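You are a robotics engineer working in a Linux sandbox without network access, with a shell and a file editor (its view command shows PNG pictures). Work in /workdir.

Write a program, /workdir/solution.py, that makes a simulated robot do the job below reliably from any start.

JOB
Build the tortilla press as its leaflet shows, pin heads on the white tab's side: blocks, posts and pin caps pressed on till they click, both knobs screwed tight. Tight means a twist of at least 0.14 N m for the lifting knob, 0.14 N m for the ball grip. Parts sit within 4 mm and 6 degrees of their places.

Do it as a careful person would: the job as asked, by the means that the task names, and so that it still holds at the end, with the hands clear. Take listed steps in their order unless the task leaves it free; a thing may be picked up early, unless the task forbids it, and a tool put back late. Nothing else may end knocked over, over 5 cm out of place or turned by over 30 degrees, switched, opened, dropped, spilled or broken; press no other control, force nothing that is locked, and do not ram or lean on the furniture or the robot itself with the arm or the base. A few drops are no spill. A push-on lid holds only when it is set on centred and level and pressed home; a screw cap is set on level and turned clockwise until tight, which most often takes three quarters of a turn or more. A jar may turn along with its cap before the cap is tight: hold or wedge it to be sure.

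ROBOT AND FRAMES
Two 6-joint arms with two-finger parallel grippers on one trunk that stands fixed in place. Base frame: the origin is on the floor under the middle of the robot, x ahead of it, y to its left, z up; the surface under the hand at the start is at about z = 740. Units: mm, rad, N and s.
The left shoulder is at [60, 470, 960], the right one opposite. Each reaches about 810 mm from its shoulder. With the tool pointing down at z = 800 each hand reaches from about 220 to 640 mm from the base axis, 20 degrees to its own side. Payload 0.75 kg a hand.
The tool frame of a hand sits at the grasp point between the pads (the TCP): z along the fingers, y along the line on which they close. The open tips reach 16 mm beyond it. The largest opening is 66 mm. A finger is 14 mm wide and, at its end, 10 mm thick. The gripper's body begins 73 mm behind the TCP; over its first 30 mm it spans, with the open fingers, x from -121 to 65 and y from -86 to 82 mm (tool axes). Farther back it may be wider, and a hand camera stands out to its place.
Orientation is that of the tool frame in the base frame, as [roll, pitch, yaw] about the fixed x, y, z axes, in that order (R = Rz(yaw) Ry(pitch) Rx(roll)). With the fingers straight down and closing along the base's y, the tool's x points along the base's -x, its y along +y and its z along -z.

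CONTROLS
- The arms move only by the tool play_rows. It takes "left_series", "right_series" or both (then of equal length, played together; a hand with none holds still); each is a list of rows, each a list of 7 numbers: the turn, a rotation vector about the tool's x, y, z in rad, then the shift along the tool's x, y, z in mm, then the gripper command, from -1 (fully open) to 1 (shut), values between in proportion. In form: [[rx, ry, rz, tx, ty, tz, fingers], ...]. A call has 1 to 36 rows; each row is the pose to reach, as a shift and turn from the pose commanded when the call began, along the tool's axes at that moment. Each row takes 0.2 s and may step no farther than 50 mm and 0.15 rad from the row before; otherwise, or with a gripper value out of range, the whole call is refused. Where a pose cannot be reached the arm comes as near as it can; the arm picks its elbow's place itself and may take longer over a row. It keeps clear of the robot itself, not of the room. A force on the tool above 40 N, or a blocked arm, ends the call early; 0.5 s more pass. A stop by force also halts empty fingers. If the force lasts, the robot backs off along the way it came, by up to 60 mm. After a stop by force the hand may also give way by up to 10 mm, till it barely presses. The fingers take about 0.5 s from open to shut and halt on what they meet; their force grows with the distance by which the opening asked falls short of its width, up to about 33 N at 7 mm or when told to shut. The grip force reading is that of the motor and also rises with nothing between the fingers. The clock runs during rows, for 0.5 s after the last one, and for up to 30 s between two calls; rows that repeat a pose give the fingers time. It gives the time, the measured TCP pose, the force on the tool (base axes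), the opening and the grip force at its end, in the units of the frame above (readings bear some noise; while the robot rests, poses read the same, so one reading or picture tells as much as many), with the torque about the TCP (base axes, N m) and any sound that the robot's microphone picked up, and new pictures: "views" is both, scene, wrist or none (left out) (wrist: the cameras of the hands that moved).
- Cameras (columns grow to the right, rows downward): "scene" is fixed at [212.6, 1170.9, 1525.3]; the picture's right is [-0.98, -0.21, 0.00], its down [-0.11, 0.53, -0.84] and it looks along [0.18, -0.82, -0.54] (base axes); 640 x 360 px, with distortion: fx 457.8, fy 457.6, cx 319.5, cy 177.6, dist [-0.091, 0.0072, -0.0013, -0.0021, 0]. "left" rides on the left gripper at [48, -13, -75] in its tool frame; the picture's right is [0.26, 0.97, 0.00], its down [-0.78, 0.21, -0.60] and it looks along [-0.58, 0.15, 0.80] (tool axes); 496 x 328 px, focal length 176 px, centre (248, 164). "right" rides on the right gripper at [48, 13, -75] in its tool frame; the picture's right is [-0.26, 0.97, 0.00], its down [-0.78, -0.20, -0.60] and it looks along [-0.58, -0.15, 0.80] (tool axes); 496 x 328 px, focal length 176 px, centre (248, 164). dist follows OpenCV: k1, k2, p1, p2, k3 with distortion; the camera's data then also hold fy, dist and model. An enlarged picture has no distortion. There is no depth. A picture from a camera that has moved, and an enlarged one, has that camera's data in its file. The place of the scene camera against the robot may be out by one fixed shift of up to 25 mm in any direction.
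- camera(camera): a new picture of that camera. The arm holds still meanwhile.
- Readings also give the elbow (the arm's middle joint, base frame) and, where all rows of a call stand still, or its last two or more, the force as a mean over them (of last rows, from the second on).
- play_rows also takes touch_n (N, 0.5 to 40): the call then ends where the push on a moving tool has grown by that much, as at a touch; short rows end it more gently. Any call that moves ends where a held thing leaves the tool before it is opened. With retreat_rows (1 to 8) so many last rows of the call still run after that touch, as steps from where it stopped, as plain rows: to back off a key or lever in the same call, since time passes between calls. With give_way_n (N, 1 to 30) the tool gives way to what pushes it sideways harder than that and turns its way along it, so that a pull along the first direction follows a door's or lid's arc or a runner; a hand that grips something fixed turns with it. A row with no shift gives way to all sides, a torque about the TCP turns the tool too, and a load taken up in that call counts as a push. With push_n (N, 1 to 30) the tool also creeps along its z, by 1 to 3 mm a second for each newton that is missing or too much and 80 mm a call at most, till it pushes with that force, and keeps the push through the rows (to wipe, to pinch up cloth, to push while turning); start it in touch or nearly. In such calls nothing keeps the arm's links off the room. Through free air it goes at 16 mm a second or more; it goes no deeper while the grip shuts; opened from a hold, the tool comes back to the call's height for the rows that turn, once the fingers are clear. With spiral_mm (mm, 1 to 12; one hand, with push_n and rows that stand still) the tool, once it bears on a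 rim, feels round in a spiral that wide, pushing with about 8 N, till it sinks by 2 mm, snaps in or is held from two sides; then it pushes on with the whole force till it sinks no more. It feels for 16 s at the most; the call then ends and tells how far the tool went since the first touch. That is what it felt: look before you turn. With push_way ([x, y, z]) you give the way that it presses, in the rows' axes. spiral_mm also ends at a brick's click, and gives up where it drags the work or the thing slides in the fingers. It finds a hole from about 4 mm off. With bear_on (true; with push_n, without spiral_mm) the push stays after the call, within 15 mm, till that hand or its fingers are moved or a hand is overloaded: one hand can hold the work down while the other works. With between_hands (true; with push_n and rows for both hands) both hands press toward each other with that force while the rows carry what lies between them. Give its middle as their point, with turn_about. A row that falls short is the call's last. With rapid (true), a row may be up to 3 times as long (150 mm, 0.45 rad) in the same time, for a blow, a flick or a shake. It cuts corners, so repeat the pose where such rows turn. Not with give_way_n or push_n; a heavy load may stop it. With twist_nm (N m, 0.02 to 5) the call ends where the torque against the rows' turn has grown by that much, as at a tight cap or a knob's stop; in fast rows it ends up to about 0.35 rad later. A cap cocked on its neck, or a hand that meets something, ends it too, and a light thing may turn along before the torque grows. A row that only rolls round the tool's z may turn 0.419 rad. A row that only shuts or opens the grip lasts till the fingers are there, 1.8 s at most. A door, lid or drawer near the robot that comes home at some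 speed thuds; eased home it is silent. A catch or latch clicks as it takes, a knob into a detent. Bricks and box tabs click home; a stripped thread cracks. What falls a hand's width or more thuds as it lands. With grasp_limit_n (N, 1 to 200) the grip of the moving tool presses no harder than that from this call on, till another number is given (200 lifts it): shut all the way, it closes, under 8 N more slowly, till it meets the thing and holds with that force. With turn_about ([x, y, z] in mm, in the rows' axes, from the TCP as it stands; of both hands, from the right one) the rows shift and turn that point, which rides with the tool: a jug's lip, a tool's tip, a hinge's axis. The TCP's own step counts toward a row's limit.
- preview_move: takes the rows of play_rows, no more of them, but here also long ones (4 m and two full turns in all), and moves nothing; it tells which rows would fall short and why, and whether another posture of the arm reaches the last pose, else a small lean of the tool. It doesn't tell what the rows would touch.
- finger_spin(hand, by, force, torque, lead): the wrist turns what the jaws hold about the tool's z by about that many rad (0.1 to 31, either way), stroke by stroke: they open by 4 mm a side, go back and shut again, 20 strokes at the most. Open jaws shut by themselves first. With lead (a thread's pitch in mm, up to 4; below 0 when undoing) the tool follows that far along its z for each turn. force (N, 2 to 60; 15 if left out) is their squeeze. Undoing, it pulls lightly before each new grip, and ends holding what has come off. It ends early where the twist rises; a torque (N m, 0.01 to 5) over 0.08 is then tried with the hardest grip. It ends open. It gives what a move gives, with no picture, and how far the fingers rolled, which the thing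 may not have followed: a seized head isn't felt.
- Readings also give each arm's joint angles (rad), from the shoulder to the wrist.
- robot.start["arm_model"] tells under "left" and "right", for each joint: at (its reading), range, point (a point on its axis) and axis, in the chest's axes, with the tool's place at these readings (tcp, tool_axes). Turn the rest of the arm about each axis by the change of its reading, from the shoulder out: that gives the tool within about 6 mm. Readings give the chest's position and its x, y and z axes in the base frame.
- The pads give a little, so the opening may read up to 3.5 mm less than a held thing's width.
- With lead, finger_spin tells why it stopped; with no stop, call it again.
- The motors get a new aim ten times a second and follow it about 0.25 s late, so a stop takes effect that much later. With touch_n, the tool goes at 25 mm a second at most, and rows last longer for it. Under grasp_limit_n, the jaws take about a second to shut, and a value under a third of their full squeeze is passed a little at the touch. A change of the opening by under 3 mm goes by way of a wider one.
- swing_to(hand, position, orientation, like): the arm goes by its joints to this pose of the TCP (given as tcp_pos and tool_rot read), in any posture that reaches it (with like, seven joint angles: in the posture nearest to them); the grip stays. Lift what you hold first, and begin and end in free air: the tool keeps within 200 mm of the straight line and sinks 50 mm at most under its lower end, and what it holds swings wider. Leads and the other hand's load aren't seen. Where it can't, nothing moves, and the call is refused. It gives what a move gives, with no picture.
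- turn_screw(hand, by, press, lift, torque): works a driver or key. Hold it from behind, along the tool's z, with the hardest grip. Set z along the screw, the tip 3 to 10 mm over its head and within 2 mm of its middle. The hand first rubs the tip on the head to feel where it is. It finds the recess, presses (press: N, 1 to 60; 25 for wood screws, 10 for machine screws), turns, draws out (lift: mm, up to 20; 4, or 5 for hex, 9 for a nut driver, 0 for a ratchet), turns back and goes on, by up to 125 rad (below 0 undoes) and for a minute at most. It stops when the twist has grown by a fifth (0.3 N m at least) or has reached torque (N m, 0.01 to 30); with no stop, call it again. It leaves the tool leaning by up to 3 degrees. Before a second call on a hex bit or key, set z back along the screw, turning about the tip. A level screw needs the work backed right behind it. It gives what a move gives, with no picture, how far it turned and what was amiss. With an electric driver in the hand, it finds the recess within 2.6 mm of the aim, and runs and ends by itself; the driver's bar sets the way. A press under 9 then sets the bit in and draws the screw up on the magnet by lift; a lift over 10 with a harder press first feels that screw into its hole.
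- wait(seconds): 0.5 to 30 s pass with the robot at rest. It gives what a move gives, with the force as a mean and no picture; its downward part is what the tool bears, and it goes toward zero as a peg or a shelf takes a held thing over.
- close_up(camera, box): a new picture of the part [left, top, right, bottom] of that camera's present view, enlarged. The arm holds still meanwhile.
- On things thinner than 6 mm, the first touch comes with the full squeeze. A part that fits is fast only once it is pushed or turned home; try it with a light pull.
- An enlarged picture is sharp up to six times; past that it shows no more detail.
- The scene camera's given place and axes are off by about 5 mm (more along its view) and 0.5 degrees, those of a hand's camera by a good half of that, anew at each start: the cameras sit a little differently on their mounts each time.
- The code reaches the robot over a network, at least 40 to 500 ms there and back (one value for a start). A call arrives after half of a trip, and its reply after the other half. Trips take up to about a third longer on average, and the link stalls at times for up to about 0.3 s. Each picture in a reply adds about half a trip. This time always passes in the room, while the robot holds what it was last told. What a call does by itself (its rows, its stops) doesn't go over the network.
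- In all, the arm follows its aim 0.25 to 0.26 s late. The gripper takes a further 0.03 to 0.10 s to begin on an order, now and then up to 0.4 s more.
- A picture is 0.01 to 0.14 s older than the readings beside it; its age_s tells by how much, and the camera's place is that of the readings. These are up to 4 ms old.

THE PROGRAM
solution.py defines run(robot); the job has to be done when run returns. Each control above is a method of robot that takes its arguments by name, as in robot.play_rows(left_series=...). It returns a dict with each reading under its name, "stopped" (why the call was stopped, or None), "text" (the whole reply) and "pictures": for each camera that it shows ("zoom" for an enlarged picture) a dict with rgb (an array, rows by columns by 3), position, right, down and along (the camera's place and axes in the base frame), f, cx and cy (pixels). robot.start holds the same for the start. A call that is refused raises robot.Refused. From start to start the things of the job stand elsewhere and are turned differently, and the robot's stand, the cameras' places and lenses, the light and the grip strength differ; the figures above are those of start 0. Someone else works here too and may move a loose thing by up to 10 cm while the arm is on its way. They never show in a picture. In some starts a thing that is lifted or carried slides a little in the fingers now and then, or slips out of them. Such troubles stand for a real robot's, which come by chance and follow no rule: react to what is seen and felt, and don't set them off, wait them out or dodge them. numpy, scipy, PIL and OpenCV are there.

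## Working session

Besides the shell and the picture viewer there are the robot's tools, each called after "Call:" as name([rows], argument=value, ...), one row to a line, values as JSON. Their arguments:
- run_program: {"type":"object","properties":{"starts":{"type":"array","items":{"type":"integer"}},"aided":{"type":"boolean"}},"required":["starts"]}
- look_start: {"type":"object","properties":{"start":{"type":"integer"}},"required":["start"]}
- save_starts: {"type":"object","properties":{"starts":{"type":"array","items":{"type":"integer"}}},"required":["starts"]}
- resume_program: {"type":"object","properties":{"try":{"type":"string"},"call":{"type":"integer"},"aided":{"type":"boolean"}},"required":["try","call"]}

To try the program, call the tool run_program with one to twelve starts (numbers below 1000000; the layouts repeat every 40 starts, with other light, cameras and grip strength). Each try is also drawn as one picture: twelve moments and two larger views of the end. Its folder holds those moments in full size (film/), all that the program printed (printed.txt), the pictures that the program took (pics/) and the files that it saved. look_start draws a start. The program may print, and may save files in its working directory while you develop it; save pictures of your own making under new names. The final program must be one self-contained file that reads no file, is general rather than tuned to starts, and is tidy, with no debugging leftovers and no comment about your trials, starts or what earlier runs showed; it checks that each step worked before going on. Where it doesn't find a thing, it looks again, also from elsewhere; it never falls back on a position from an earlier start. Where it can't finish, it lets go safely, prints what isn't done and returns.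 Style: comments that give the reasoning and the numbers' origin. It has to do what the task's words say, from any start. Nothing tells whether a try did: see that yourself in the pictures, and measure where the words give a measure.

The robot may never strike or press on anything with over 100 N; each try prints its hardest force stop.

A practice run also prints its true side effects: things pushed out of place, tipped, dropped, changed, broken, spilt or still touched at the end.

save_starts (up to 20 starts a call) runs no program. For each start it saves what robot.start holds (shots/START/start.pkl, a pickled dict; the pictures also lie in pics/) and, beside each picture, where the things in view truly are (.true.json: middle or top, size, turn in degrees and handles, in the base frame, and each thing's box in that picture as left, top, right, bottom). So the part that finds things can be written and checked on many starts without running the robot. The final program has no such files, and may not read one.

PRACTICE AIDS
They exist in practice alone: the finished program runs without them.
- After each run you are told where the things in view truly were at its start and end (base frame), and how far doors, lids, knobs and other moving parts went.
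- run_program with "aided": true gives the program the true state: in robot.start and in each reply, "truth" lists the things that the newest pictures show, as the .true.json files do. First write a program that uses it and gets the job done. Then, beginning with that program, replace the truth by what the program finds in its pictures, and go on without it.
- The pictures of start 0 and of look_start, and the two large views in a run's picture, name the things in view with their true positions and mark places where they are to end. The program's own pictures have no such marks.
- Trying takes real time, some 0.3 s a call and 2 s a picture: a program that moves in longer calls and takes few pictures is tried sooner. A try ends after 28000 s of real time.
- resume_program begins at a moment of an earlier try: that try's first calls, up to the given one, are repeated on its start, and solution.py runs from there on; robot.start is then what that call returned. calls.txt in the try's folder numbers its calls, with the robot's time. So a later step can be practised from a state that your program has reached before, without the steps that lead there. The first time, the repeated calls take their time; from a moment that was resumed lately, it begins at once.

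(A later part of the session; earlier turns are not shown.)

```bash
cd /workdir; cat src/g_plan.py
```

```text
# ----------------------------------------------------------------------------------------------
# Ways to hold the parts, and the choice among them
# ----------------------------------------------------------------------------------------------
PINCH = 10.0     # the pads take a part about this far along the fingers from the TCP
RELAY = 1.5      # what a stop on the way costs, in the measure of Arm.effort


class Grip:
    """The tool's pose in a part's frame. The fingers close along one of the part's axes. They come
    down along another, leaning by some degrees, till their lowest corner is level with a point."""

    def __init__(self, point, closing, up, lean, width, room=12.0, cost=0.0):
        R = np.array([np.cross(closing, -up), closing, -up]).T @ rot(-lean * DEG * Y)
        corner = (16 - PINCH) * np.cos(lean * DEG) + 7 * abs(np.sin(lean * DEG))
        self.pose = frame(R, point + corner * up - PINCH * R[:, 2])
        self.width, self.opening, self.cost = width, min(width + room, OPEN), cost
        self.up, self.square = up, self

    def slanted(self, degrees):
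        """The same grip with the hand leaning sideways, for a part that is out of reach otherwise.
        The part tips as the pads shut, and ends in the square grip."""
        grip = copy.copy(self)
        along = unit(np.cross(self.pose[:3, 1], self.up))
        pinch = apply(self.pose, PINCH * Z)
        lift = (self.opening / 2 + 10) * abs(np.sin(degrees * DEG)) - 1.5
        grip.pose = shift(*(pinch + lift * self.up)) @ turn(degrees * DEG * along) @ shift(*-pinch) @ self.pose
        grip.cost = self.cost + abs(degrees) / 8
        return grip


def grips_of(kind):
    """The grips with which a part can be fitted."""
    ways = {"block": [(8 * Z, Y, Z, 16), (8 * Z, X, Z, 40)],
            "post": [(32 * Z, Y, Z, 16), (48 * Z, Y, Z, 16, 12, 0.2), (32 * Z, X, Z, 40)],
            "disc": [((0, -89, 6.5), Y, Z, 15), ((0, -89, 5), X, Z, 22, 12, 1.0)],
            "plate": [((-4, 0, 23), Y, Z, 30)],
            "lever": [((30, 0, 4), Y, Z, 20), ((-10, 0, 4), Y, Z, 20, 12, 0.5), ((-50, 0, 4), Y, Z, 20, 12, 2.0)],
            "long pin": [((0, 6, -8), X, -Y, 17, 8)],
            "short pin": [((0, 6, -8), X, -Y, 17, 8)],
            "cap": [((0, 3, 11), X, -Y, 16, 8)],
            "knob": [(6 * Z, Y, Z, 24.5)],
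            "ball": [(16 * Z, Y, Z, 30)]}[kind]
    sides = (1,) if kind in ("block", "post", "knob", "ball") else (1, -1)
    grips = [Grip(point, side * closing, up, lean, *more) for point, closing, up, *more in ways for side in sides
             for lean in (0, 12, 24, 34, 42, -12, -24, -34)]
    # The camera looks towards the tool's -x, where it should see the end that has to go in.
    ahead, cost = {"plate": (-X, 1.0), "lever": (X, 1.0), "long pin": (Z, 6.0), "short pin": (Z, 6.0)}.get(kind, (X, 0))
    for grip in grips:
        grip.cost += cost * (grip.pose[:3, 0] @ ahead > 0)
    return grips


def spare_grips(kind):
    """Grips that only move a part on the table: on a pin's shank, on the lever's ends, and from all
    round on what may have fallen over. Over a table the hand can lean by 50 degrees to the camera's
    side and by 40 to the other, which is just a quarter turn. The fingertips stay 3 mm inside the
    part's faces, so that it can be set down on any of them."""
    if kind in ("lever", *PIN_LENGTH):
        ways = [(x * X + 4 * Z, Y, Z, 20) for x in (70, -75)] if kind == "lever" else [((0, 3.5, 27), X, -Y, 8)]
        return [Grip(point, side * closing, up, lean, width, cost=3.0) for point, closing, up, width in ways
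                for side in (1, -1) for lean in (0, 24, 42, -24)]
    middle, halves = {"block": (13 * Z, (20, 8, 13)), "post": (38 * Z, (20, 8, 27)), "knob": (10 * Z, (12.25, 12.25, 10)),
                      "ball": (24.5 * Z, (15, 15, 15)), "cap": (7.5 * Z, (8, 8, 7.5))}.get(kind, (None, None))
    grips = []
    for closing in () if middle is None else (X,) if kind in ROUND else (X, Y):
        for quarter, lean in itertools.product(range(4), (0, 20, 40, -20, -40)):
            grip = Grip(middle, closing, rot(quarter * np.pi / 2 * closing) @ Z, lean, 2 * closing @ halves, cost=1.0)
            across, _, along = np.abs(grip.pose[:3, :3].T)
            over = (16 - PINCH) * along + 7 * across - np.array(halves) + 3
            back = max(0, *(over / np.maximum(along, 0.3))[along > 0.3])
            grip.pose[:3, 3] = middle - (PINCH + back) * grip.pose[:3, 2]
            grips.append(grip)
    return grips


def prods_of(kind):
    """Poses of the shut fingers that bear on a pin's head, or on the top of a block or post."""
    if kind in PIN_LENGTH:
        point, up, out, face = np.array([0, 5, -HEAD]), -Y, -Z, np.vstack([ring(8, 16), ring(4, 8)]) - HEAD * Z
    else:
        point, up, out = SHAPES[kind].pieces[0].high[2] * Z, Z, Z
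        face = point + np.array(list(itertools.product(np.linspace(-12, 12, 9), np.linspace(-7, 7, 5), [0])))
    backs, prods = np.arange(-8, 30, 0.5), []
    for yaw, lean in itertools.product(range(0, 360, 30), (0, 14, 28, 42, -14, -28)):
        prod = Grip(point, rot(yaw * DEG * up) @ X, up, lean, 0, 0)
        points = apply(inv(prod.pose), face - backs[:, None, None] * out)
        inside = np.any([(piece.distance(points) < 0).any(1) for piece in hand(0).pieces], 0)
        if inside.any() and backs[inside].max() < 14:
            prod.pose = moved(prod.pose, backs[inside].max() * out)
            prods.append(prod)
    return prods


GRIPS = {kind: grips_of(kind) for kind in SHAPES if kind not in ("base", "rest")}
ALL_GRIPS = {kind: grips + spare_grips(kind) for kind, grips in GRIPS.items()}
PRODS = {kind: prods_of(kind) for kind in ("block", "post", *PIN_LENGTH)}
# Points on the underside of the hand, no more than 45 mm apart.
UNDERSIDE = np.array([(x, y, z) for xs, ys, z in (((-35, 0, 35), (-86, -43, 0, 43, 86), -73), ((68,), (-28, 0, 28), -68),
                                                  ((-78, -121), (-26, 0, 26), -92), ((-22, 22), (-40, 0, 40), -40),
                                                  ((-121, 38), (0,), -152)) for x in xs for y in ys], float)


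def awkward(arm, tools):
    """A leaning tool sees and presses less well, and a slanting grip rolls the part as it shuts."""
    cost = arm.effort(tools) + 2 * (1 + tools[..., 2, 2]) + 6 * tools[..., 2, 1] ** 2
    return np.where((tools[..., 2, 2] < -0.6) & (abs(tools[..., 2, 1]) < 0.6), cost, np.inf)


def lies_well(part):
    return abs(part.pose[2, 2] - LAYS[part.kind][0][2, 2]) < 0.3


class Hold:
    """One hand on a part that stands in some pose."""

    def __init__(self, cost=np.inf, arm=None, grip=None, pose=None):
        self.cost, self.arm, self.grip, self.pose = cost, arm, grip, pose


def cheapest(holds):
    return min(holds, key=lambda hold: hold.cost, default=Hold())


class Planner:
    def __init__(self, world):
        self.world = world

    def hold(self, arm, part, grip, poses, opening, more=(), before=40 * Z):
        """Of some poses of a part, the one in which an arm holds it best by a grip. The hand must
        also reach a place before it, from which it comes."""
        obstacles, best = self.world.obstacles(skip=[part]) + list(more), Hold()
        costs = awkward(arm, np.array([np.eye(4), shift(*before)])[:, None] @ poses @ grip.pose).max(0) + grip.cost / 2
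        for k in np.argsort(costs):
            if costs[k] >= best.cost:
                break
            tools = [moved(poses[k] @ grip.pose, lift * Z) for lift in (0, 25)]
            room = min(nearest(palm(round(opening)), tool, obstacles, 14) for tool in tools)
            cost = costs[k] + ((14 - room) / 6) ** 2
            if room < 4 or cost >= best.cost:
                continue
            room = min(nearest(hand(round(opening)), tool, obstacles, 5) for tool in tools)
            sight = apply(tools[1], arm.mount.value[:3, 3]), apply(poses[k], part.shape.middle)
            hidden = any(shape.hides(apply(inv(pose), sight[1:]), apply(inv(pose), sight[0]))[0] for shape, pose in obstacles)
            # A fingertip that may graze something is a last resort.
            cost += (5 - room) / 8 + 3 * max(1 - room, 0) + hidden
            if room > -1 and cost < best.cost:
                best = Hold(cost, arm, grip, poses[k])
        return best

    def prod(self, part, pose, arms, more=()):
        """The best way to push on a part with the shut fingers."""
        best = Hold()
        ways = [(awkward(arm, pose @ prod.pose), arm, prod) for arm in arms for prod in PRODS[part.kind]]
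        for cost, arm, prod in sorted(ways, key=lambda way: way[0]):
            if cost < best.cost:
                best = cheapest([best, self.hold(arm, part, prod, pose[None], 0, more)])
        if best.arm is None:
            raise Trouble(f"no hand can push the {part.kind}")
        return best

    def takes(self, part):
        poses, arms, grips = likenesses(part.kind, part.pose), self.world.arms, ALL_GRIPS[part.kind]
        takes = [self.hold(arm, part, grip, poses, grip.opening) for arm in arms for grip in grips]
        if cheapest(takes).cost > 1.5 and part.holder is None:
            takes += [self.hold(arm, part, grip.slanted(degrees), poses, grip.opening)
                      for arm in arms for grip in grips for degrees in (12, -12, 22, -22)]
        return [take for take in takes if take.arm]

    def puts(self, part, goal, before):
        # What is to be screwed on must lie along the wrist's axis.
        goals, grips = likenesses(part.kind, goal), GRIPS[part.kind][:1 if part.kind in ("knob", "ball") else None]
        puts = [self.hold(arm, part, grip, goals, grip.width + 6, before=before) for arm in self.world.arms for grip in grips]
        return [put for put in puts if put.arm]

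    def plan(self, part, puts, relay):
        """How to take a part up and how to put it down. Where no hand does well at both its place
        and the goal, it is put down on the way, where the other hand or another grip gets it;
        relay is what that costs. A part that has fallen over may need up to three such stops."""
        takes, ways = self.takes(part), list(itertools.product(self.world.arms, ALL_GRIPS[part.kind]))
        takes = [cheapest(take for take in takes if (take.arm, take.grip.square) == way) for way in ways]
        puts = [cheapest(put for put in puts if (put.arm, put.grip) == way) for way in ways]
        first, last = np.array([take.cost for take in takes]), 2 * np.array([put.cost for put in puts])
        best = np.argmin(first + last)
        if first[best] + last[best] > first.min() + last.min() + relay:
            lays = LAYS[part.kind][:1 if lies_well(part) else None]
            spots, costs = self.spots(part, lays, [(arm, grip.pose, grip.opening) for arm, grip in ways])
            stop, to_go = costs + [[grip.cost / 2] for _, grip in ways], last
            for _ in range(3):
                onward = stop + (stop + to_go[:, None]).min(0) + relay
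                to_go = np.minimum(last, onward.min(1))
            best = np.argmin(first + to_go)
            if to_go[best] < last[best] and np.isfinite(first[best]):
                (arm, grip), poses = ways[best], spots[np.argmin(onward[best])]
                return takes[best], Hold(stop[best].min(), arm, grip, poses[np.argmin(awkward(arm, poses @ grip.pose))]), False
        if np.isinf(first[best] + last[best]):
            raise Trouble(f"no hand can take the {part.kind} to its place")
        return takes[best], puts[best], True

    def spots(self, part, lays, ways):
        """Free places on the table for a part, each as the poses in which it looks the same there,
        and what each way to hold it (arm, tool in the part's frame, opening) costs at each."""
        tops = self.world.tops(skip=[part])
        places = np.array([(x, y, 0) for x in range(270, 620, 25) for y in range(-240, 480, 25)], float)
        spots, costs = [], []
        for lay in lays:
            alike = inv(lay) @ likenesses(part.kind, lay)
            stands = part.kind in ROUND and abs(lay[2, 2]) > 0.9
            alike = alike[[0, 12]] if part.kind in ROUND and not stands else alike
            turns = [turn(yaw * DEG * Z) @ lay for yaw in range(0, 1 if stands else 360, 20)]
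            poses = np.array([moved(pose, place) for pose in turns
                              for place in places[(tops(apply(pose, part.shape.skin[::3]) + places[:, None]) <= TABLE).all(1)]])
            poses = poses.reshape(-1, 1, 4, 4) @ alike
            spots += list(poses)
            # What is dropped near an edge may fall off the table.
            risk = np.clip(1 - (poses[:, 0, :2] @ np.r_[part.shape.middle, 1] - EDGES).min(1) / 120, 0, 1) ** 2
            costs.append([risk + self.costs_at(arm, poses @ tool, opening, tops).min(1) for arm, tool, opening in ways])
        return spots, np.hstack(costs)

    def costs_at(self, arm, tools, opening, tops):
        costs = np.full(tools.shape[:2], np.inf)
        near = tools[..., 2, 2] < -0.6
        costs[near] = awkward(arm, tools[near])
        near = costs < 3
        points = np.vstack([UNDERSIDE, [(0, side * (opening / 2 + 8), 16) for side in (1, -1)]])
        points = np.swapaxes(tools[near][:, :3, :3] @ points.T + tools[near][:, :3, 3:], 1, 2)
        room = points[..., 2] - tops(points, edges=False)
        body = room[:, :-2].min(1)
        costs[near] += np.where((body > 5) & (room[:, -2:].min(1) > 1), np.clip(1 - body / 30, 0, 1), np.inf)
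        return np.where(near, costs, np.inf)

    def slide(self, base, plate, cappings):
        """Where the press has to stand for both hands to work on its pins, and for one to screw
        the ball on; and the hold on the plate's pad that takes it there. None if it stands well."""
        world, start = self.world, base.pose
        steps = np.array([(0, 0, 0), *itertools.product(range(-120, 61, 20), range(-280, 41, 20), range(-90, 91, 15))])
        poses = np.array([moved(start @ turn(yaw * DEG * Z), (x, y, 0)) for x, y, yaw in steps])
        balls = likenesses("ball", LEVER_SEAT @ shift(*LEVER_STUD))[::3] @ GRIPS["ball"][0].pose
        costs = sum(capping.costs(poses).min((1, 2)) for capping in cappings)
        costs += 2 * np.min([awkward(arm, poses[:, None] @ balls).min(1) for arm in world.arms], 0)
        stay = costs[0]
        takes = sorted(self.takes(plate), key=lambda take: take.cost)[:10]
        holding = np.array([take.cost + awkward(take.arm, poses @ plate.place.value @ take.grip.pose) for take in takes])
        # A turn strains the blocks more than a shift does.
        costs += RELAY + holding.min(0, initial=np.inf) / 2 + np.hypot(*steps.T[:2]) / 250 + np.abs(steps[:, 2]) / 60
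        loose = [thing for thing in world.things if thing.root is not base]
        obstacles = [(thing.shape, thing.pose) for thing in loose]
        board = Shape([box((-115, 115), (-75, 75), (0, DECK)), box((-12, 12), (-97, -75), (15, 40))])
        best = (stay, None)
        for k in np.argsort(costs)[:600]:
            if costs[k] >= best[0]:
                break
            take, way = takes[np.argmin(holding[:, k])], [between(start, poses[k], share) for share in np.linspace(0, 1, 9)]
            room = [gap_between(board, pose, obstacles, 12) for pose in way]
            corners = np.array([apply(pose, board.pieces[0].corners)[:, 0] for pose in way])
            if (min(room) < min(12, room[0] - 1) or corners.min() < EDGES[0] - 5 or corners.max() > 610
                    or np.isinf(take.arm.effort(np.array(way) @ plate.place.value @ take.grip.pose)).any()):
                continue
            base.place.value = poses[k]
            cost = costs[k] + sum(cheapest(self.takes(part)).cost for part in loose if part.kind == "cap") / 2
            base.place.value = start
            if cost < best[0]:
                best = (cost, (take, poses[k]))
        if np.isinf(best[0]):
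            raise Trouble("there is no room to slide the press to where both hands reach it")
        return best[1]


class Capping:
    """A pin slides freely in its holes, so one hand has to back its head while the other presses
    the cap on. These are the pairs of poses, on the press, in which the two hands keep clear of
    the press and of each other."""

    def __init__(self, world, base, pin):
        self.arms, self.pin, self.seat = world.arms, pin, CAP_SEATS[pin.kind]
        press = [(thing.shape, inv(base.pose) @ thing.pose) for thing in world.things
                 if thing.root is base and thing is not pin]

        def clear(tool, opening, room):
            return (gap_between(hand(opening), tool, press, room) >= room and gap_between(palm(opening), tool, press, 6) >= 6
                    and apply(tool, HAND_CORNERS)[:, 2].min() > 5)

        self.holds = [(grip, seat) for seat in likenesses("cap", self.seat)[[0, 1, -1]] for grip in GRIPS["cap"]
                      if clear(seat @ grip.pose, 22, 2)]
        stops = [PIN_SEATS[pin.kind] @ prod.pose for prod in PRODS[pin.kind]]
        self.stops = np.array([tool for tool in stops if clear(tool, 0, 3)])
        self.apart = np.array([[gap_between(hand(0), stop, [(hand(22), seat @ grip.pose)], 9) >= 9 for stop in self.stops]
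                               for grip, seat in self.holds])

    def costs(self, poses):
        """For poses of the press: the cost by pose, arm that holds the cap, and hold."""
        costs = np.full((len(poses), 2, len(self.holds)), np.inf)
        for side, arm in enumerate(self.arms):
            backing = np.array([awkward(self.arms[1 - side], poses @ stop) for stop in self.stops])
            for k, (grip, seat) in enumerate(self.holds):
                costs[:, side, k] = 2 * awkward(arm, poses @ seat @ grip.pose) + backing[self.apart[k]].min(0, initial=np.inf)
        return costs

    def puts(self, pose):
        costs = self.costs(pose[None])[0]
        return [Hold(costs[side, k] / 2, arm, grip, pose @ seat) for side, arm in enumerate(self.arms)
                for k, (grip, seat) in enumerate(self.holds) if np.isfinite(costs[side, k])]
```

```bash
cd /workdir; cat src/h_skills.py
```

```text
# ----------------------------------------------------------------------------------------------
# Handling the parts
# ----------------------------------------------------------------------------------------------
class Fitting:
    """A held part on its way into a seat on a host. It meets the host lead_in mm before it is home,
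    with its nose (a point of its own). inward is the way in, in the seat's axes."""

    def __init__(self, arm, host, seat, lead_in, nose=(0, 0, 0), inward=-Z):
        self.arm, self.part, self.host, self.seat = arm, arm.held, host, seat
        self.lead_in, self.own_nose, self.inward, self.aside = lead_in, np.array(nose, float), inward, np.zeros(2)

    @property
    def way(self):
        return (self.host.pose @ self.seat)[:3, :3] @ self.inward

    @property
    def nose(self):
        return apply(self.part.place.value, self.own_nose)

    def tool(self, short):
        return self.host.pose @ self.seat @ shift(*(np.r_[self.aside, 0] - short * self.inward)) @ inv(self.part.place.value)

    def miss(self):
        return apply(inv(self.host.pose @ self.seat) @ self.part.pose, self.own_nose) - self.own_nose

    def short(self):
        return -self.miss() @ self.inward


class Hands:
    def __init__(self, world):
        self.world, self.planner = world, Planner(world)

    def go(self, arm, goal, alone=True):
        if alone:
            self.world.park(self.world.other(arm))
        if not self.world.travel(arm, goal):
            raise Trouble("the arm was stopped on its way")

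    def rise(self, arm, height=50):
        arm.glide(moved(arm.pose, height * Z))

    # Taking and leaving
    def grasp(self, part, take):
        """Shuts the fingers on a part where it stands."""
        world, arm, grip = self.world, take.arm, take.grip
        hold = inv(part.pose) @ take.pose @ grip.pose
        arm.opening = grip.opening
        self.go(arm, moved(part.pose @ hold, 55 * Z))
        if part.holder:
            self.see_work(arm, part.root)
        if not world.see(arm, part):
            raise Trouble(f"the {part.kind} is not where it was", lost=part)
        # The fingertips wait above all that they might brush while the hand is lined up.
        narrow, obstacles = hand(round(max(grip.width - 12, 0))), world.obstacles()
        clear = next((lift for lift in range(15, 55, 4)
                      if gap_between(narrow, moved(part.pose @ hold, lift * Z), obstacles, 5) >= 5), 55)
        arm.close_in(moved(part.pose @ hold, clear * Z), -Z, 3.0)
        if not world.see(arm, part):
            raise Trouble(f"the {part.kind} is not where it was", lost=part)
        arm.close_in(moved(part.pose @ hold, clear * Z), -Z, 1.2)
        arm.glide(part.pose @ hold)
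        arm.set_fingers(0)
        if not -4.5 < arm.gap - grip.width < 2:
            raise Trouble(f"the fingers missed the {part.kind}", lost=part)
        part.ride_on(arm)
        arm.held, arm.hold, arm.width = part, hold @ inv(grip.pose) @ grip.square.pose, arm.gap
        if grip is not grip.square:
            part.place.reset(inv(arm.hold), carried(spread_of(2, 2), inv(arm.hold @ shift(z=PINCH))))
        # The pads centre the part and square it to their faces.
        at_pads = arm.hold @ shift(z=PINCH)
        part.place.loosen(carried(spread_of([0.7, 3, 0.5], [5, 2, 8]), inv(at_pads)))
        pose, rates = part.place.value @ at_pads, carry(at_pads) @ part.place.rates
        world.belief.observe(rates[[1, 3, 5]], own_difference(pose, shift(z=PINCH))[[1, 3, 5]], [0.3, 0.8 * DEG, 0.8 * DEG])

    def pick(self, part, take):
        self.grasp(part, take)
        take.arm.load = part
        self.rise(take.arm, 30)
        self.see_load(take.arm)

    def see_load(self, arm):
        """Parts slide along the pads and swing between them."""
        part = arm.held
        for shifts, degrees in ((0.5, 1.5), (4, 10)):
            part.place.loosen(carried(spread_of([shifts, 0.1, shifts], [0.2, degrees, 0.2]), inv(arm.hold @ shift(z=PINCH))))
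            if self.world.see(arm, part):
                return
        raise Trouble(f"the {part.kind} can't be seen in the fingers")

    def let_go(self, arm, holder=None, room=8):
        arm.held.ride_on(holder)
        arm.held = arm.load = None
        arm.set_fingers(arm.gap + room)

    def fetch(self, part, host, puts):
        """Gets a part into a hand that can do one of these puts. Gives the hand, and the seat on
        the host as the part is turned."""
        seats = [inv(host.pose) @ put.pose for put in puts]
        for stops in range(6):
            take, put, direct = self.planner.plan(part, puts, RELAY * (1 + stops))
            alike = inv(take.pose) @ part.pose
            self.pick(part, take)
            if direct:
                return take.arm, seats[puts.index(put)] @ alike
            self.set_down(take.arm, put.pose @ alike)
        raise Trouble(f"the {part.kind} didn't get to the right hand")

    def set_down(self, arm, goal):
        part = arm.load

        def tool(above):
            return moved(goal, above * Z) @ inv(part.place.value)

        self.go(arm, tool(25))
        self.see_load(arm)
        arm.close_in(tool(8), -Z, 3.0)
        arm.glide(tool(-1), 25)
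        self.let_go(arm, room=12)
        self.rise(arm, 55)
        part.loosen([1.5, 1.5, 1], [1, 1, 3])
        self.world.see(arm, part)

    # Fitting
    def see_work(self, arm, host, touched=False):
        """The press slides under 3 N, so after a touch it may stand anywhere near its old place."""
        if touched and host.holder:
            host.loosen([0.7, 0.7, 0], [0, 0, 0.5])
        for shifts, degrees in ((1.5, 0.7) if touched else (0, 0), (5, 2.5), (12, 6)):
            host.root.loosen([shifts, shifts, 0], [0, 0, degrees])
            # The load may hide nearly all of it.
            if self.world.see(arm, host) or self.world.in_sight(arm, host) < 100:
                return
        raise Trouble(f"the {host.kind} is not where it was", lost=host.root)

    def look_at(self, fitting, touched=False):
        self.see_work(fitting.arm, fitting.host, touched)
        self.see_load(fitting.arm)

    def line_up(self, fitting, above=25):
        """Carries the load to the mouth of its seat, looking at both on the way."""
        self.go(fitting.arm, moved(fitting.tool(fitting.lead_in + 8), above * Z))
        self.look_at(fitting)
        fitting.arm.close_in(fitting.tool(fitting.lead_in + 8), fitting.way, 2.5)
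        self.look_at(fitting)

    def enter(self, fitting, depth, play=(1.2, 1.2)):
        """Tries the mouth till the load goes some mm in. It fits within play mm to either side of
        a place that is known to about 1 mm. Each miss makes the places round it less likely."""
        arm, start = fitting.arm, fitting.aside
        places = np.array(list(itertools.product(np.arange(-3.5, 3.6, 0.5), repeat=2)))

        def fits(place):
            return np.exp(-0.5 * (((places - place) / play) ** 2).sum(1))

        def inside():
            return fitting.short() < fitting.lead_in - depth / 2

        odds = 1 / (1 + (places ** 2).sum(1) / 3) ** 2.5
        for _ in range(12):
            fitting.aside = start + max(places, key=lambda place: odds @ fits(place))
            arm.close_in(fitting.tool(fitting.lead_in + 3), fitting.way, 0.9, fitting.nose, tries=4)
            for more in (0, 1):
                arm.glide(fitting.tool(fitting.lead_in - depth - more), 20)
                if inside():
                    break
            tried = fitting.miss()[:2] - start
            self.see_work(arm, fitting.host, touched=True)
            # A pin is best seen while its tip is free.
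            if fitting.part.kind not in PIN_LENGTH:
                self.see_load(arm)
            if inside():
                fitting.aside = (fitting.aside + start + tried) / 2
                return
            odds *= 1 - 0.85 * fits(tried)
            arm.glide(fitting.tool(fitting.lead_in + 5))
            self.look_at(fitting)
        raise Trouble(f"the {fitting.part.kind} doesn't go in")

    def true_up(self, fitting, within=0.9):
        """Slides a part that lies in its seat to the middle of its play."""
        fitting.aside = np.zeros(2)
        for _ in range(5):
            fitting.arm.glide(fitting.tool(-0.5), 20)
            self.look_at(fitting, touched=True)
            if np.abs(fitting.miss()[:2]).max() < within:
                return
            fitting.aside = np.clip(fitting.aside - 0.6 * fitting.miss()[:2], -2.5, 2.5)

    def leave(self, fitting, room=8):
        """Lets go of a part in its seat, and looks at it from above. Tells how far off it is."""
        self.let_go(fitting.arm, fitting.host, room)
        self.rise(fitting.arm)
        fitting.part.loosen(1, 1.5)
        self.see_work(fitting.arm, fitting.host, touched=True)
        if not self.world.see(fitting.arm, fitting.part):
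            raise Trouble(f"the {fitting.part.kind} can't be seen in its place", lost=fitting.part)

    def reach(self, prod, host, way, alone=True):
        """Brings the shut fingers to 5 mm before the place where a prod bears on a part of the
        host. Gives the poses of the tool for so many mm past that touch."""
        arm, tool = prod.arm, inv(host.pose) @ prod.pose @ prod.grip.pose

        def past(distance):
            return host.pose @ moved(tool, distance * way)

        arm.opening = 0.0
        self.go(arm, moved(past(-12), 30 * Z), alone)
        self.see_work(arm, host)
        arm.close_in(past(-12), host.pose[:3, :3] @ way, 3.0)
        self.see_work(arm, host)
        arm.close_in(past(-5), host.pose[:3, :3] @ way, 1.5)
        return past

    def screw(self, arm):
        """Turns what the fingers hold clockwise till it is tight, stroke by stroke."""
        part, start, middle = arm.held, arm.pose, arm.command
        opening, obstacles = arm.gap + 9, self.world.obstacles(skip=[part])

        def free(angle):
            return (abs(arm.q[5] - arm.sign * angle) < 2.9
                    and nearest(hand(round(opening)), moved(start @ turn(angle * Z), -2 * Z), obstacles, 2.5) >= 2.5)

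        first, last = (way * 0.1 * len(list(itertools.takewhile(free, way * 0.1 * np.arange(1, 21)))) for way in (-1, 1))
        if last - first < 0.6:
            raise Trouble(f"there is no room to turn the {part.kind}")

        def roll(start, end, step, **options):
            angles = np.linspace(start, end, int(abs(end - start) / step) + 2)
            return arm.play([middle @ turn(angle * Z) for angle in angles[1:]], **options)

        def regrip(angle, squeeze):
            arm.set_fingers(opening, rows=3, grasp_limit_n=200)
            roll(angle, first, 0.4)
            arm.set_fingers(0, rows=5, grasp_limit_n=squeeze)

        # Running down, the grip is light, so that it slips before the thread can come to harm.
        angle, turned = 0.0, 0.0
        self.let_go(arm, part.root, 9)
        while turned < 45:
            regrip(angle, 10)
            roll(first, last, 0.28, twist_nm=0.1)
            angle = own_difference(middle, Posture(arm, arm.q).tool)[5]
            turned += angle - first
            if arm.twist > 0.12 or angle < last - 0.15:
                regrip(angle, 200)
                angle = first
                while angle < last and arm.twist < TWIST:
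                    angle += 0.02 if arm.twist > 0.1 else 0.06
                    arm.play([middle @ turn(angle * Z)] * 2)
                if arm.twist >= TWIST:
                    return
        raise Trouble(f"the {part.kind} doesn't get tight")


# 0.14 N m is asked for. The reading includes up to 0.06 N m of the wrist's friction.
TWIST = 0.27
```

```bash
cd /workdir; cat src/k_job.py; cat dev/harness.py
```

```text
# ----------------------------------------------------------------------------------------------
# The job, in the leaflet's order
# ----------------------------------------------------------------------------------------------
class Job:
    def __init__(self, robot):
        self.world = World(robot)
        self.hands, self.link = Hands(self.world), self.world.link
        self.planner = self.hands.planner
        self.base, self.uprights, self.capped, self.cappings = None, [], [], {}

    def steps(self):
        steps = [(f"press a {kind} on", self.upright, kind, seat) for kind, seat in UPRIGHT_SEATS]
        steps += [("lay the disc in", self.disc), ("lay the plate on", self.plate),
                  ("push the long pin in", self.pin, "long pin"),
                  ("screw the lifting knob on", self.knob, "knob", "plate", PLATE_STUD),
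                  ("lay the lever between the posts", self.lever), ("push the short pin in", self.pin, "short pin")]
        steps += [(f"cap the {kind}", self.cap, kind) for kind in PIN_LENGTH]
        return steps + [("screw the ball grip on", self.knob, "ball", "lever", LEVER_STUD),
                        ("set plate and lever straight", self.straighten)]

    def loose(self, kind):
        parts = [part for part in self.world.all(kind) if part.root is not self.base]
        return min(parts, key=lambda part: np.linalg.norm(part.middle - self.base.middle))

    def fitted(self, kind):
        return next((part for part in self.world.all(kind) if part.root is self.base), None)

    def bring(self, kind, host, seat):
        part = self.loose(kind)
        return self.hands.fetch(part, host, self.planner.puts(part, host.pose @ seat, 40 * Z))

    def rest(self, part, seat, shifts, degrees):
        """A part lies in its seat, within the play that it has there."""
        rates = part.place.rates
        errors = np.r_[shifts, np.array(degrees) * DEG]
        self.world.belief.observe(rates, own_difference(part.place.value, seat), errors)

    # Steps 2 to 4
    def upright(self, kind, seat):
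        hands, base, before = self.hands, self.base, self.link.clicked
        arm, seat = self.bring(kind, base, seat)
        fitting = Fitting(arm, base, seat, DOWEL)
        hands.line_up(fitting)
        hands.enter(fitting, 6)
        for short in (0, -2, -4, -6, -9):
            if self.link.clicked <= before:
                arm.glide(fitting.tool(short), 20)
        if self.link.clicked <= before:
            raise Trouble(f"the {kind} doesn't click home")
        hands.let_go(arm, base)
        # From now on it is a piece of the base, and helps to find that.
        self.world.things.remove(fitting.part)
        fitting.part.place.value, base.shape = seat, base.shape.joined(fitting.part.shape, seat)
        self.uprights.append(fitting.part)
        hands.rise(arm)

    def disc(self):
        hands, base = self.hands, self.base
        arm, seat = self.bring("disc", base, DISC_SEAT)
        fitting = Fitting(arm, base, seat, 3)
        hands.line_up(fitting)
        arm.close_in(fitting.tool(7), fitting.way, 0.9, fitting.nose, tries=4)
        arm.glide(fitting.tool(-1), 20)
        # The recess is only 1.3 mm wider than the disc: rubbed round in it, the disc drops in.
        path = []
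        for fitting.aside in [*ring(2.2, 8)[:, :2], np.zeros(2), np.zeros(2)]:
            path.append(arm.solve(fitting.tool(-1.5)))
        arm.follow(path)
        hands.leave(fitting)
        if np.linalg.norm(fitting.miss()[:2]) > 2.5:
            raise Trouble("the disc is not in its recess")
        self.rest(fitting.part, seat, (1, 1, 0.2), (0.1, 0.1, 1.5))

    def plate(self):
        hands, base = self.hands, self.base
        arm, seat = self.bring("plate", base, PLATE_SEAT)
        # The plate's back edge is only 4 mm from the blocks, so it comes down farther from them.
        fitting = Fitting(arm, base, seat, 24, (-AXLE_X, 0, 0))
        fitting.aside = np.array([-14.0, 0])
        hands.line_up(fitting, 45)
        fitting.aside = np.array([-1.5, 0])
        hands.enter(fitting, 10, (3, 1))
        hands.true_up(fitting)
        hands.leave(fitting)
        self.rest(fitting.part, seat, (3, 3, 0.2), (0.1, 0.1, 3))

    def lever(self):
        hands, base = self.hands, self.base
        arm, seat = self.bring("lever", base, LEVER_SEAT)
        fitting = Fitting(arm, base, seat, 25, (LEVER_HOLE, 0, 0))
        hands.line_up(fitting)
        hands.enter(fitting, 10, (3, 1))
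        hands.true_up(fitting)
        hands.leave(fitting)
        self.rest(fitting.part, seat, (3, 3, 0.2), (0.2, 0.1, 3))

    def slide_true(self, kind, seat, nose):
        """Takes hold of the plate or the lever where it lies, and slides it to its place."""
        part = self.fitted(kind)
        take = cheapest(self.planner.takes(part))
        if take.arm is None:
            raise Trouble(f"no hand can take hold of the {kind}")
        self.hands.grasp(part, take)
        fitting = Fitting(take.arm, self.base, seat, 0, nose)
        self.hands.true_up(fitting)
        self.hands.leave(fitting)
        self.rest(part, seat, (3, 3, 0.2), (0.2, 0.1, 3))

    # Steps 5 and 8
    def pin(self, kind):
        if not self.fitted(kind):
            self.thread(kind)
        self.push_home(self.fitted(kind))

    def thread(self, kind):
        """Leads a pin through its three holes. Once its tip is in the last, a held pin binds, so it
        is let go 18 mm short of home."""
        hands, base, length, pin, stop = self.hands, self.base, PIN_LENGTH[kind], self.loose(kind), 18
        puts = self.planner.puts(pin, base.pose @ PIN_SEATS[kind] @ shift(z=-stop), (stop - length - 8) * base.pose[:3, 1])
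        arm, seat = hands.fetch(pin, base, puts)
        fitting = Fitting(arm, base, seat @ shift(z=stop), length, (0, 0, length), Z)
        hands.line_up(fitting)
        hands.enter(fitting, 8, (2, 2))
        aside, wiggles = fitting.aside, list(ring(1.8, 7, 0, 14 * np.pi / 3)[:, :2])
        while fitting.short() > stop + 3:
            before = fitting.short()
            arm.glide(fitting.tool(max(before - 11, stop)), 20)
            hands.see_work(arm, base, touched=True)
            fitting.aside = aside * fitting.short() / length
            if fitting.short() > max(before - 5, stop + 3):
                if not wiggles:
                    arm.glide(fitting.tool(length + 8), 30)
                    raise Trouble(f"the {kind} sticks")
                fitting.aside = fitting.aside + wiggles.pop()
                arm.glide(fitting.tool(fitting.short() + 4), 20)
        short = fitting.short()
        hands.let_go(arm, base, 6)
        fitting.part.place.reset(PIN_SEATS[kind] @ shift(0, 0.8, -short), spread_of([0.5, 0.3, 2], [0.4, 0.5, 0.1]))
        hands.rise(arm)

    def push_home(self, pin):
        hands, base, seat = self.hands, self.base, PIN_SEATS[pin.kind]
        for _ in range(4):
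            short = -(inv(seat) @ pin.place.value)[2, 3]
            prod = self.planner.prod(pin, base.pose @ seat, self.world.arms)
            prod.pose = prod.pose @ shift(z=-short)
            arm, past = prod.arm, hands.reach(prod, base, Y)
            arm.glide(past(short + 1.5), 20)
            arm.glide(past(short - 12))
            pin.place.reset(seat @ shift(0, 0.8, -1), spread_of([0.5, 0.3, 4], [0.4, 0.5, 0.1]))
            arm.opening = 50.0
            hands.rise(arm, 60)
            hands.see_work(arm, base, touched=True)
            if self.world.see(arm, pin) and (inv(seat) @ pin.place.value)[2, 3] > -2.5:
                return
        raise Trouble(f"the {pin.kind} doesn't go home")

    # Steps 6 and 10
    def knob(self, kind, host_kind, stud):
        hands, host = self.hands, self.fitted(host_kind)
        arm, seat = self.bring(kind, host, shift(*stud))
        # It slips over the stud's tip and meets the thread 4 mm above its seat.
        fitting = Fitting(arm, host, seat, 11)
        hands.line_up(fitting)
        hands.enter(fitting, 6)
        arm.glide(fitting.tool(max(fitting.short() - 1.5, 2.5)), 20)
        hands.screw(arm)
        arm.set_fingers(arm.gap + 9)
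        hands.rise(arm)
        fitting.part.holder = host
        fitting.part.place.reset(seat @ shift(z=1), spread_of(0.3, 0.2))
        host.loosen([2, 2, 0], [0, 0, 2])
        hands.see_work(arm, host, touched=True)

    # Step 9
    def slide_press(self):
        hands, base, plate = self.hands, self.base, self.fitted("plate")
        for kind in PIN_LENGTH:
            if kind not in self.cappings:
                self.cappings[kind] = Capping(self.world, base, self.fitted(kind))
        plan = self.planner.slide(base, plate, [self.cappings[kind] for kind in PIN_LENGTH if kind not in self.capped])
        if plan:
            take, goal = plan
            arm, place = take.arm, plate.place.value
            hands.grasp(plate, take)
            carrying = inv(arm.pose) @ base.pose
            arm.follow(arm.line(moved(goal @ inv(carrying), -Z), 30))
            base.place.value = frame(rot(yaw_of(arm.pose @ carrying) * Z), np.r_[(arm.pose @ carrying)[:2, 3], base.pose[2, 3]])
            base.loosen([4, 4, 0], [0, 0, 3])
            fitting = Fitting(arm, base, PLATE_SEAT, 0, (60, 0, 0))
            hands.look_at(fitting)
            hands.leave(fitting)
            self.rest(plate, PLATE_SEAT, (3, 3, 0.2), (0.1, 0.1, 3))

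    def cap(self, kind):
        hands, base, pin = self.hands, self.base, self.fitted(kind)
        if kind not in self.cappings or self.cappings[kind].costs(base.pose[None]).min() > 3:
            self.slide_press()
        before = self.link.clicked
        arm, seat = hands.fetch(self.loose("cap"), base, self.cappings[kind].puts(base.pose))
        # The pin lies 0.8 mm under the holes' middle, and the cap goes 9 mm onto it.
        fitting = Fitting(arm, base, moved(seat, -0.8 * Z), 9)
        hands.line_up(fitting)
        home = base.pose @ PIN_SEATS[kind]
        prod = self.planner.prod(pin, home, [self.world.other(arm)], [(hand(22), fitting.tool(0))])
        backer, past = prod.arm, hands.reach(prod, base, Y, alone=False)
        backer.glide(past(0.5), 20)
        hands.enter(fitting, 5, (1.6, 1.6))
        # Both hands lean on the pin harder and harder. Till it clicks, the cap stands 4 mm farther
        # out; the hands share that, so that neither cap nor head bears on the wood.
        ahead = -1.0
        for force in (4, 7, 10, 13, 16, 19, 22, 25, 28):
            if self.link.clicked > before:
                break
            self.link.play({arm: arm.leaning(fitting.tool(1), force * fitting.way),
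                            backer: backer.leaning(past(ahead), -force * fitting.way, yielding=True)})
            ahead += np.clip(2.5 - fitting.short(), 0, 2)
        self.link.play({arm: arm.leaning(arm.pose, 0 * X, yielding=True), backer: backer.leaning(backer.pose, 0 * X, yielding=True)})
        backer.glide(past(-14))
        hands.rise(backer)
        if self.link.clicked <= before:
            arm.glide(fitting.tool(17))
            raise Trouble(f"the cap doesn't click onto the {kind}")
        hands.let_go(arm, base, 6)
        fitting.part.place.reset(fitting.seat, spread_of(0.7, 0.5))
        self.capped.append(kind)
        hands.rise(arm)

    def straighten(self):
        for kind, seat, nose in (("plate", PLATE_SEAT, (60, 0, 0)), ("lever", LEVER_SEAT, (-100, 0, 0))):
            part = self.fitted(kind)
            if abs(apply(part.place.value, nose)[1]) > 2:
                self.slide_true(kind, seat, nose)
"""Development harness: loads src/ as module prog, traces it, and keeps checkpoints."""
import sys,os,types,time,pickle,glob,functools,traceback
sys.path[:0]=['/workdir/dev','/workdir']
import numpy as np, cv2, load
cv2.setNumThreads(1)
np.set_printoptions(precision=2,suppress=True,linewidth=220)
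P=types.ModuleType('prog'); sys.modules['prog']=P; load.load(P.__dict__)
S=types.SimpleNamespace(n=0,clock=0,log=None,truth={},now=[],world=None,depth=0,fits=[],t0=time.time())
def log(*a):
    if S.log is None: S.log=open('trace.txt','w',buffering=1)
    print(f'{S.n:4d} {S.clock:6.1f} '+' '*S.depth+' '.join(str(x) for x in a),file=S.log)
class Proxy:
    def __init__(s,robot): s.r=robot; s.start=robot.start; s.Refused=robot.Refused; s.take(robot.start)
    def take(s,r):
        S.clock=r.get('clock',S.clock)
        if r.get('truth'):
            S.now=r['truth']
            held=[a.held.kind for a in S.world.arms if a.held] if S.world else []
            for t in r['truth']:
                key=t['name'],tuple(t['centre']); old=S.truth.get(key)
                if S.world and t['name'] in NAMES and NAMES[t['name']] not in held and (old is None and any(k[0]==key[0] for k in S.truth) or old and old['tilt']!=t['tilt']):
                    log('   truth',NAMES[t['name']],t['centre'],t['yaw'],t['tilt'],t['foot_top_z'])
                S.truth[key]=t
    def __getattr__(s,name):
        f=getattr(s.r,name)
        def call(**k):
            S.n+=1; r=f(**k); s.take(r)
            extra=[l for l in r['text'].split('\n') if l and not l.startswith(('left_','right_','clock','chest','truth','left joints allow','right joints allow'))] if 'clock' in r else []
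            if extra or name not in('play_rows','close_up'): log('  >',name,{a:b for a,b in k.items() if 'series' not in a},' | '.join(extra)[:400])
            return r
        return call
def overlay(pic,shape,poses,blockers):
    im=pic.rgb.copy()
    for pose,col in zip(poses,[(255,0,255),(0,255,0)]):
        o=P.Outline(pic,shape,pose,blockers,spacing=4 if col[0]==0 else 9,most=1500)
        for (u,v) in o.pixels: cv2.circle(im,(int(u*16),int(v*16)),10,col,-1,cv2.LINE_AA,4)
    return im
def kind_of(shape): return next((k for k,v in P.SHAPES.items() if v is shape),None) or next((t.kind for t in S.world.things if t.shape is shape),'fingers')
def trace_fits():
    shoot=P.Arm.shoot
    def shoot2(self,*a,**k):
        p=shoot(self,*a,**k); p.n=S.n; p.tint=self.tint; p.side=self.side; return p
    P.Arm.shoot=shoot2
    fit=P.World.fit; init=P.Fit.__init__
    def init2(self,pictures,shape,guess,spread,blockers=(),**k):
        init(self,pictures,shape,guess,spread,blockers,**k); S.last=(self,pictures,shape,guess,spread,blockers)
    P.Fit.__init__=init2
    def report(found):
        f,pics,shape,guess,spread,bl=S.last; kind=kind_of(shape); d=P.own_difference(guess,f.pose)
        log(f'fit {kind} {"ok" if found else "FAIL"} sup {f.support:.2f} sur {f.surprise:.1f} n {f.count} d {d[:3].round(1)} {(d[3:]/P.DEG).round(1)} sd {np.sqrt(np.diag(f.spread))[:3]} {(np.sqrt(np.diag(f.spread))[3:]/P.DEG).round(1)}')
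        os.makedirs('ov',exist_ok=True)
        for p in pics: cv2.imwrite(f'ov/{p.n:04d}_{kind.replace(" ","")}.jpg',overlay(p,shape,[guess,f.pose],bl)[...,::-1])
        S.fits.append(dict(kind=kind,pics=[(p.n,p.tint,p.side) for p in pics],guess=guess,pose=f.pose,spread=spread,found=found,support=f.support,gap=[a.gap for a in S.world.arms if a.side==pics[0].side][0],bl=[(kind_of(s),T) for s,T in bl[:1]]+[(kind_of(s),T) for s,T in bl[1:] if kind_of(s)!='fingers']))
    for name in ('fit','find_fingers'):
        def wrap(f):
            def g(self,*a,**k):
                S.last=None; r=f(self,*a,**k)
                if S.last: report(r)
                return r
            return g
        setattr(P.World,name,wrap(getattr(P.World,name)))
def short(x):
    if isinstance(x,P.Arm): return x.side
    if isinstance(x,P.Thing): return f'{x.kind}{x.place.slot.start//6}'
    if isinstance(x,np.ndarray) and x.shape==(4,4): return f'{x[:3,3].round(1)}z{x[:3,2].round(2)}'
    if isinstance(x,(float,np.floating)): return f'{x:.2f}'
    if isinstance(x,(list,tuple)): return '('+' '.join(short(v) for v in x[:4])+')'
    if isinstance(x,(int,str,bool,np.bool_,np.ndarray)) or x is None: return str(x)
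    return type(x).__name__
def trace(cls,*names):
    for name in names:
        if not hasattr(cls,name): continue
        def wrap(f,name):
            def g(self,*a,**k):
                log(name,short(self) if isinstance(self,P.Arm) else '',*map(short,a),*[f'{x}={short(y)}' for x,y in k.items()]); S.depth+=1
                try: r=f(self,*a,**k)
                except Exception as e: log('!!',repr(e)[:200]); raise
                finally: S.depth-=1
                if r is not None and r is not True: log(' =',short(r))
                return r
            return g
        setattr(cls,name,wrap(getattr(cls,name),name))
def trace_close_in():
    f=P.Arm.close_in; m=P.Arm.miss
    def miss(self,*a):
        r=m(self,*a); S.misses.append(r); return r
    def g(self,goal,*a,**k):
        S.misses=[]; r=f(self,goal,*a,**k)
        log('close_in',self.side,short(goal),r,' '.join(f'{np.linalg.norm(np.cross(x[:3],a[0])):.1f}/{x[:3]@a[0]:.1f}/{np.linalg.norm(x[3:])/P.DEG:.1f}' for x in S.misses),S.misses[-1][:3].round(1) if S.misses else '','trim',(self.trims[self.ways,range(6)]*1000).round(0),'F',self.force); return r
    S.misses=[]; P.Arm.miss=miss; P.Arm.close_in=g
NAMES={'press base':'base','hinge block':'block','lever post':'post','pressing disc':'disc','top plate':'plate','press lever':'lever','long pin':'long pin','short pin':'short pin','pin cap':'cap','lifting knob':'knob','ball grip':'ball','pin rest':'rest'}
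def true_pose(t):
    kind=NAMES[t['name']]; s=P.SHAPES[kind]; R=P.rot(t['yaw']*P.DEG*P.Z); c=np.array(t['centre'],float)
    if t['tilt']>45: R=R@P.rot(np.pi/2*P.X)
    lo=np.min([p.low for p in s.pieces],0); hi=np.max([p.high for p in s.pieces],0)
    T=P.frame(R,c-R@((lo+hi)/2))
    if t['tilt']<3 and t['foot_top_z'][0]<742: T[2,3]=742 if kind=='base' else 740
    return kind,T
def cheat(w,start):
    """things from the saved truth of this start"""
    import json
    d={}
    for c in ('scene','left','right'):
        for t in json.load(open(f'/workdir/shots/{start}/pics/000_{c}.true.json'))['things']: d[t['name'],tuple(t['centre'])]=t
    d.update(S.truth)
    for t in d.values():
        if t['name'] in NAMES and (t['centre'][1]<500 or t['name'] in('top plate','pressing disc')):
            kind,T=true_pose(t); w.add(kind,T,P.carried(P.spread_of([2,2,.4],[.2,.2,2] if t['tilt']<45 else [.5,.5,2]),P.frame(T[:3,:3])))
    rest=w.all('rest')[0]
    for t in w.all('cap')+w.all('long pin')+w.all('short pin'):
        v=P.inv(rest.pose)@t.pose; x=v[0,3]
        pose={'cap':P.shift(17 if x<34 else 51,-7.5,17),'long pin':P.shift(-51,-33,18),'short pin':P.shift(-17,-33,18)}[t.kind]@P.ACROSS
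        t.holder=rest; t.place.reset(pose,P.spread_of([.7,.7,1.5],[1.5,1,.1]))
def start_no(): return int(os.getcwd().rsplit('start',1)[1].split('_')[0])
def finish():
    pickle.dump(S.fits,open('fits.pkl','wb')); pickle.dump(getattr(S,'moves',[]),open('moves.pkl','wb')); print('calls',S.n,'clock',S.clock,'real',round(time.time()-S.t0),'cpu',round(time.process_time()))
def checkpoint(obj,name=''):
    w=S.world; r=w.link.robot; rep=w.link.reply; w.link.robot=None; w.link.reply=None
    pickle.dump(obj,open(f'ck_{S.n}.pkl','wb')); w.link.robot=r; w.link.reply=rep; log('== checkpoint',S.n,name)
def restore(robot,run,n):
    obj=pickle.load(open(f'/workdir/runs/{run}/ck_{n}.pkl','rb')); w=S.world=getattr(obj,'world',obj)
    w.link.robot=Proxy(robot); w.link.reply=robot.start; S.n=n; return obj
def snap(arm,name,points=None,margin=30):
    p=arm.shoot(points,margin); os.makedirs('ov',exist_ok=True); cv2.imwrite(f'ov/{S.n:04d}_{name}.jpg',p.rgb[...,::-1]); return p
def truth(*kinds):
    return [(NAMES[t['name']],t['centre'],t['yaw'],t['tilt'],t['foot_top_z'],{k:v for k,v in t.items() if k not in('name','centre','yaw','tilt','foot_top_z','size','box')}) for t in S.now if NAMES.get(t['name']) in kinds]
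def state(arm):
    c=arm.angles(arm.command); f=arm.angles(arm.felt_command); r=arm.link.reply
    return f"F {arm.force.round(1)} inst {r[arm.side+'_wrist_force']} T {r[arm.side+'_torque']} cmd-q-sag {((c-arm.q-P.Posture(arm,arm.q).sag())*1000).round(0)} felt-cmd {((f-c)*1000).round(0)} gap {arm.gap}"
def off(f):
    return f'miss {f.miss().round(1)} turn {(P.own_difference(f.host.pose@f.seat,f.part.pose)[3:]/P.DEG).round(1)}'
def trace_all():
    trace_fits(); trace_close_in(); trace(P.World,'travel'); trace(P.Hands,'grasp','let_go','set_down','enter','line_up','true_up','reach','screw'); trace(P.Job,'thread','push_home','slide_press','slide_true')
    S.moves=[]; play=P.Arm.play
    def play2(self,poses,**k):
        q0=self.q; c=self.angles(np.array([self.command]+self.rows(poses))); r=play(self,poses,**k)
        S.moves.append(dict(n=S.n,side=self.side,q0=q0,q=self.q,cmd=c,load=self.load and self.load.kind,ok=r,opt=k,F=self.force,strain=self.strain,by=sys._getframe(1).f_code.co_name)); return r
    P.Arm.play=play2
    g=P.Arm.glide
    def glide(self,goal,*a,**k):
        r=g(self,goal,*a,**k); f=getattr(S,'fitting',None)
        log('glide',self.side,short(goal),r,'left',P.difference(self.pose,goal)[:3].round(1),'F',self.force,off(f) if f and f.arm is self and f.part is self.held else ''); return r
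    P.Arm.glide=glide
    i=P.Fitting.__init__
    def init(self,*a,**k): i(self,*a,**k); S.fitting=self
    P.Fitting.__init__=init
    lp=P.Link.play
    def lplay(self,moves,**k):
        r=lp(self,moves,**k); by=[x.name for x in traceback.extract_stack()]; f=getattr(S,'fitting',None)
        if len(moves)>1: log('both',[(a.side,a.force,a.pose[:3,3].round(1)) for a in moves],off(f))
        elif 'screw' in by or 'roll' in by:
            a=next(iter(moves)); log('roll q6',round(a.q[5],3),'cmd',round(a.angles(a.command)[5],3),'twist',round(a.twist,2),'gap',a.gap,'z',a.pose[2,3].round(1),'F',a.force)
        return r
    P.Link.play=lplay
    lv=P.Hands.leave
    def leave(self,f,*a,**k): lv(self,f,*a,**k); log('left',f.part.kind,off(f),truth(f.part.kind,'base'))
    P.Hands.leave=leave
    sf=P.Arm.set_fingers
    def set_fingers(self,o,*a,**k): sf(self,o,*a,**k); log('fingers',self.side,round(o,1),'gap',self.gap)
    P.Arm.set_fingers=set_fingers
    pl=P.Planner.plan
    def plan(self,part,*a,**k):
        t=time.process_time(); r=pl(self,part,*a,**k); lean=lambda h:round(np.arccos(min(1,-(h.pose@h.grip.pose)[2,2]))/P.DEG)
        log('plan',short(part),r[0].arm.side,'width',r[0].grip.width,'slant'*(r[0].grip is not r[0].grip.square),f'{r[0].cost:.1f}/{lean(r[0])} > {r[1].cost:.1f}/{lean(r[1])}',short(r[1].pose),r[2],f'cpu {time.process_time()-t:.1f}'); return r
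    P.Planner.plan=plan
def collect(w):
    """survey poses, with mosaics from which close-ups can be made offline"""
    data=[]; L,R=w.arms; robot=w.link.robot
    for arm,x,y in ((L,350,110),(L,570,110),(L,570,390),(L,350,390),(R,350,110),(R,350,-110),(R,570,-110)):
        w.park(w.other(arm)); lean=(0 if x<450 else 20)*P.DEG
        Rm=P.DOWN@P.rot(-lean*P.Y); sight=P.unit([-np.sin(13*P.DEG),0,np.cos(13*P.DEG)])
        tool=P.frame(Rm,np.array([x,y,740])-Rm@(arm.mount.value[:3,3]+330*sight))
        log('view',arm.side,short(tool),arm.effort(tool)); w.travel(arm,tool); reply={k:v for k,v in w.link.reply.items() if k!='pictures'}
        pics=[robot.close_up(camera=arm.side,box=b) for b in [[0,0,496,328]]+[[124*i,82*j,124*i+124,82*j+82] for j in (0,1) for i in range(4)]]
        data.append(dict(side=arm.side,target=(x,y),reply=reply,pics=[p['pictures']['zoom'] for p in pics],truth=pics[0].get('truth')))
    pickle.dump(dict(start=robot.start,views=data),open('survey.pkl','wb'))
```

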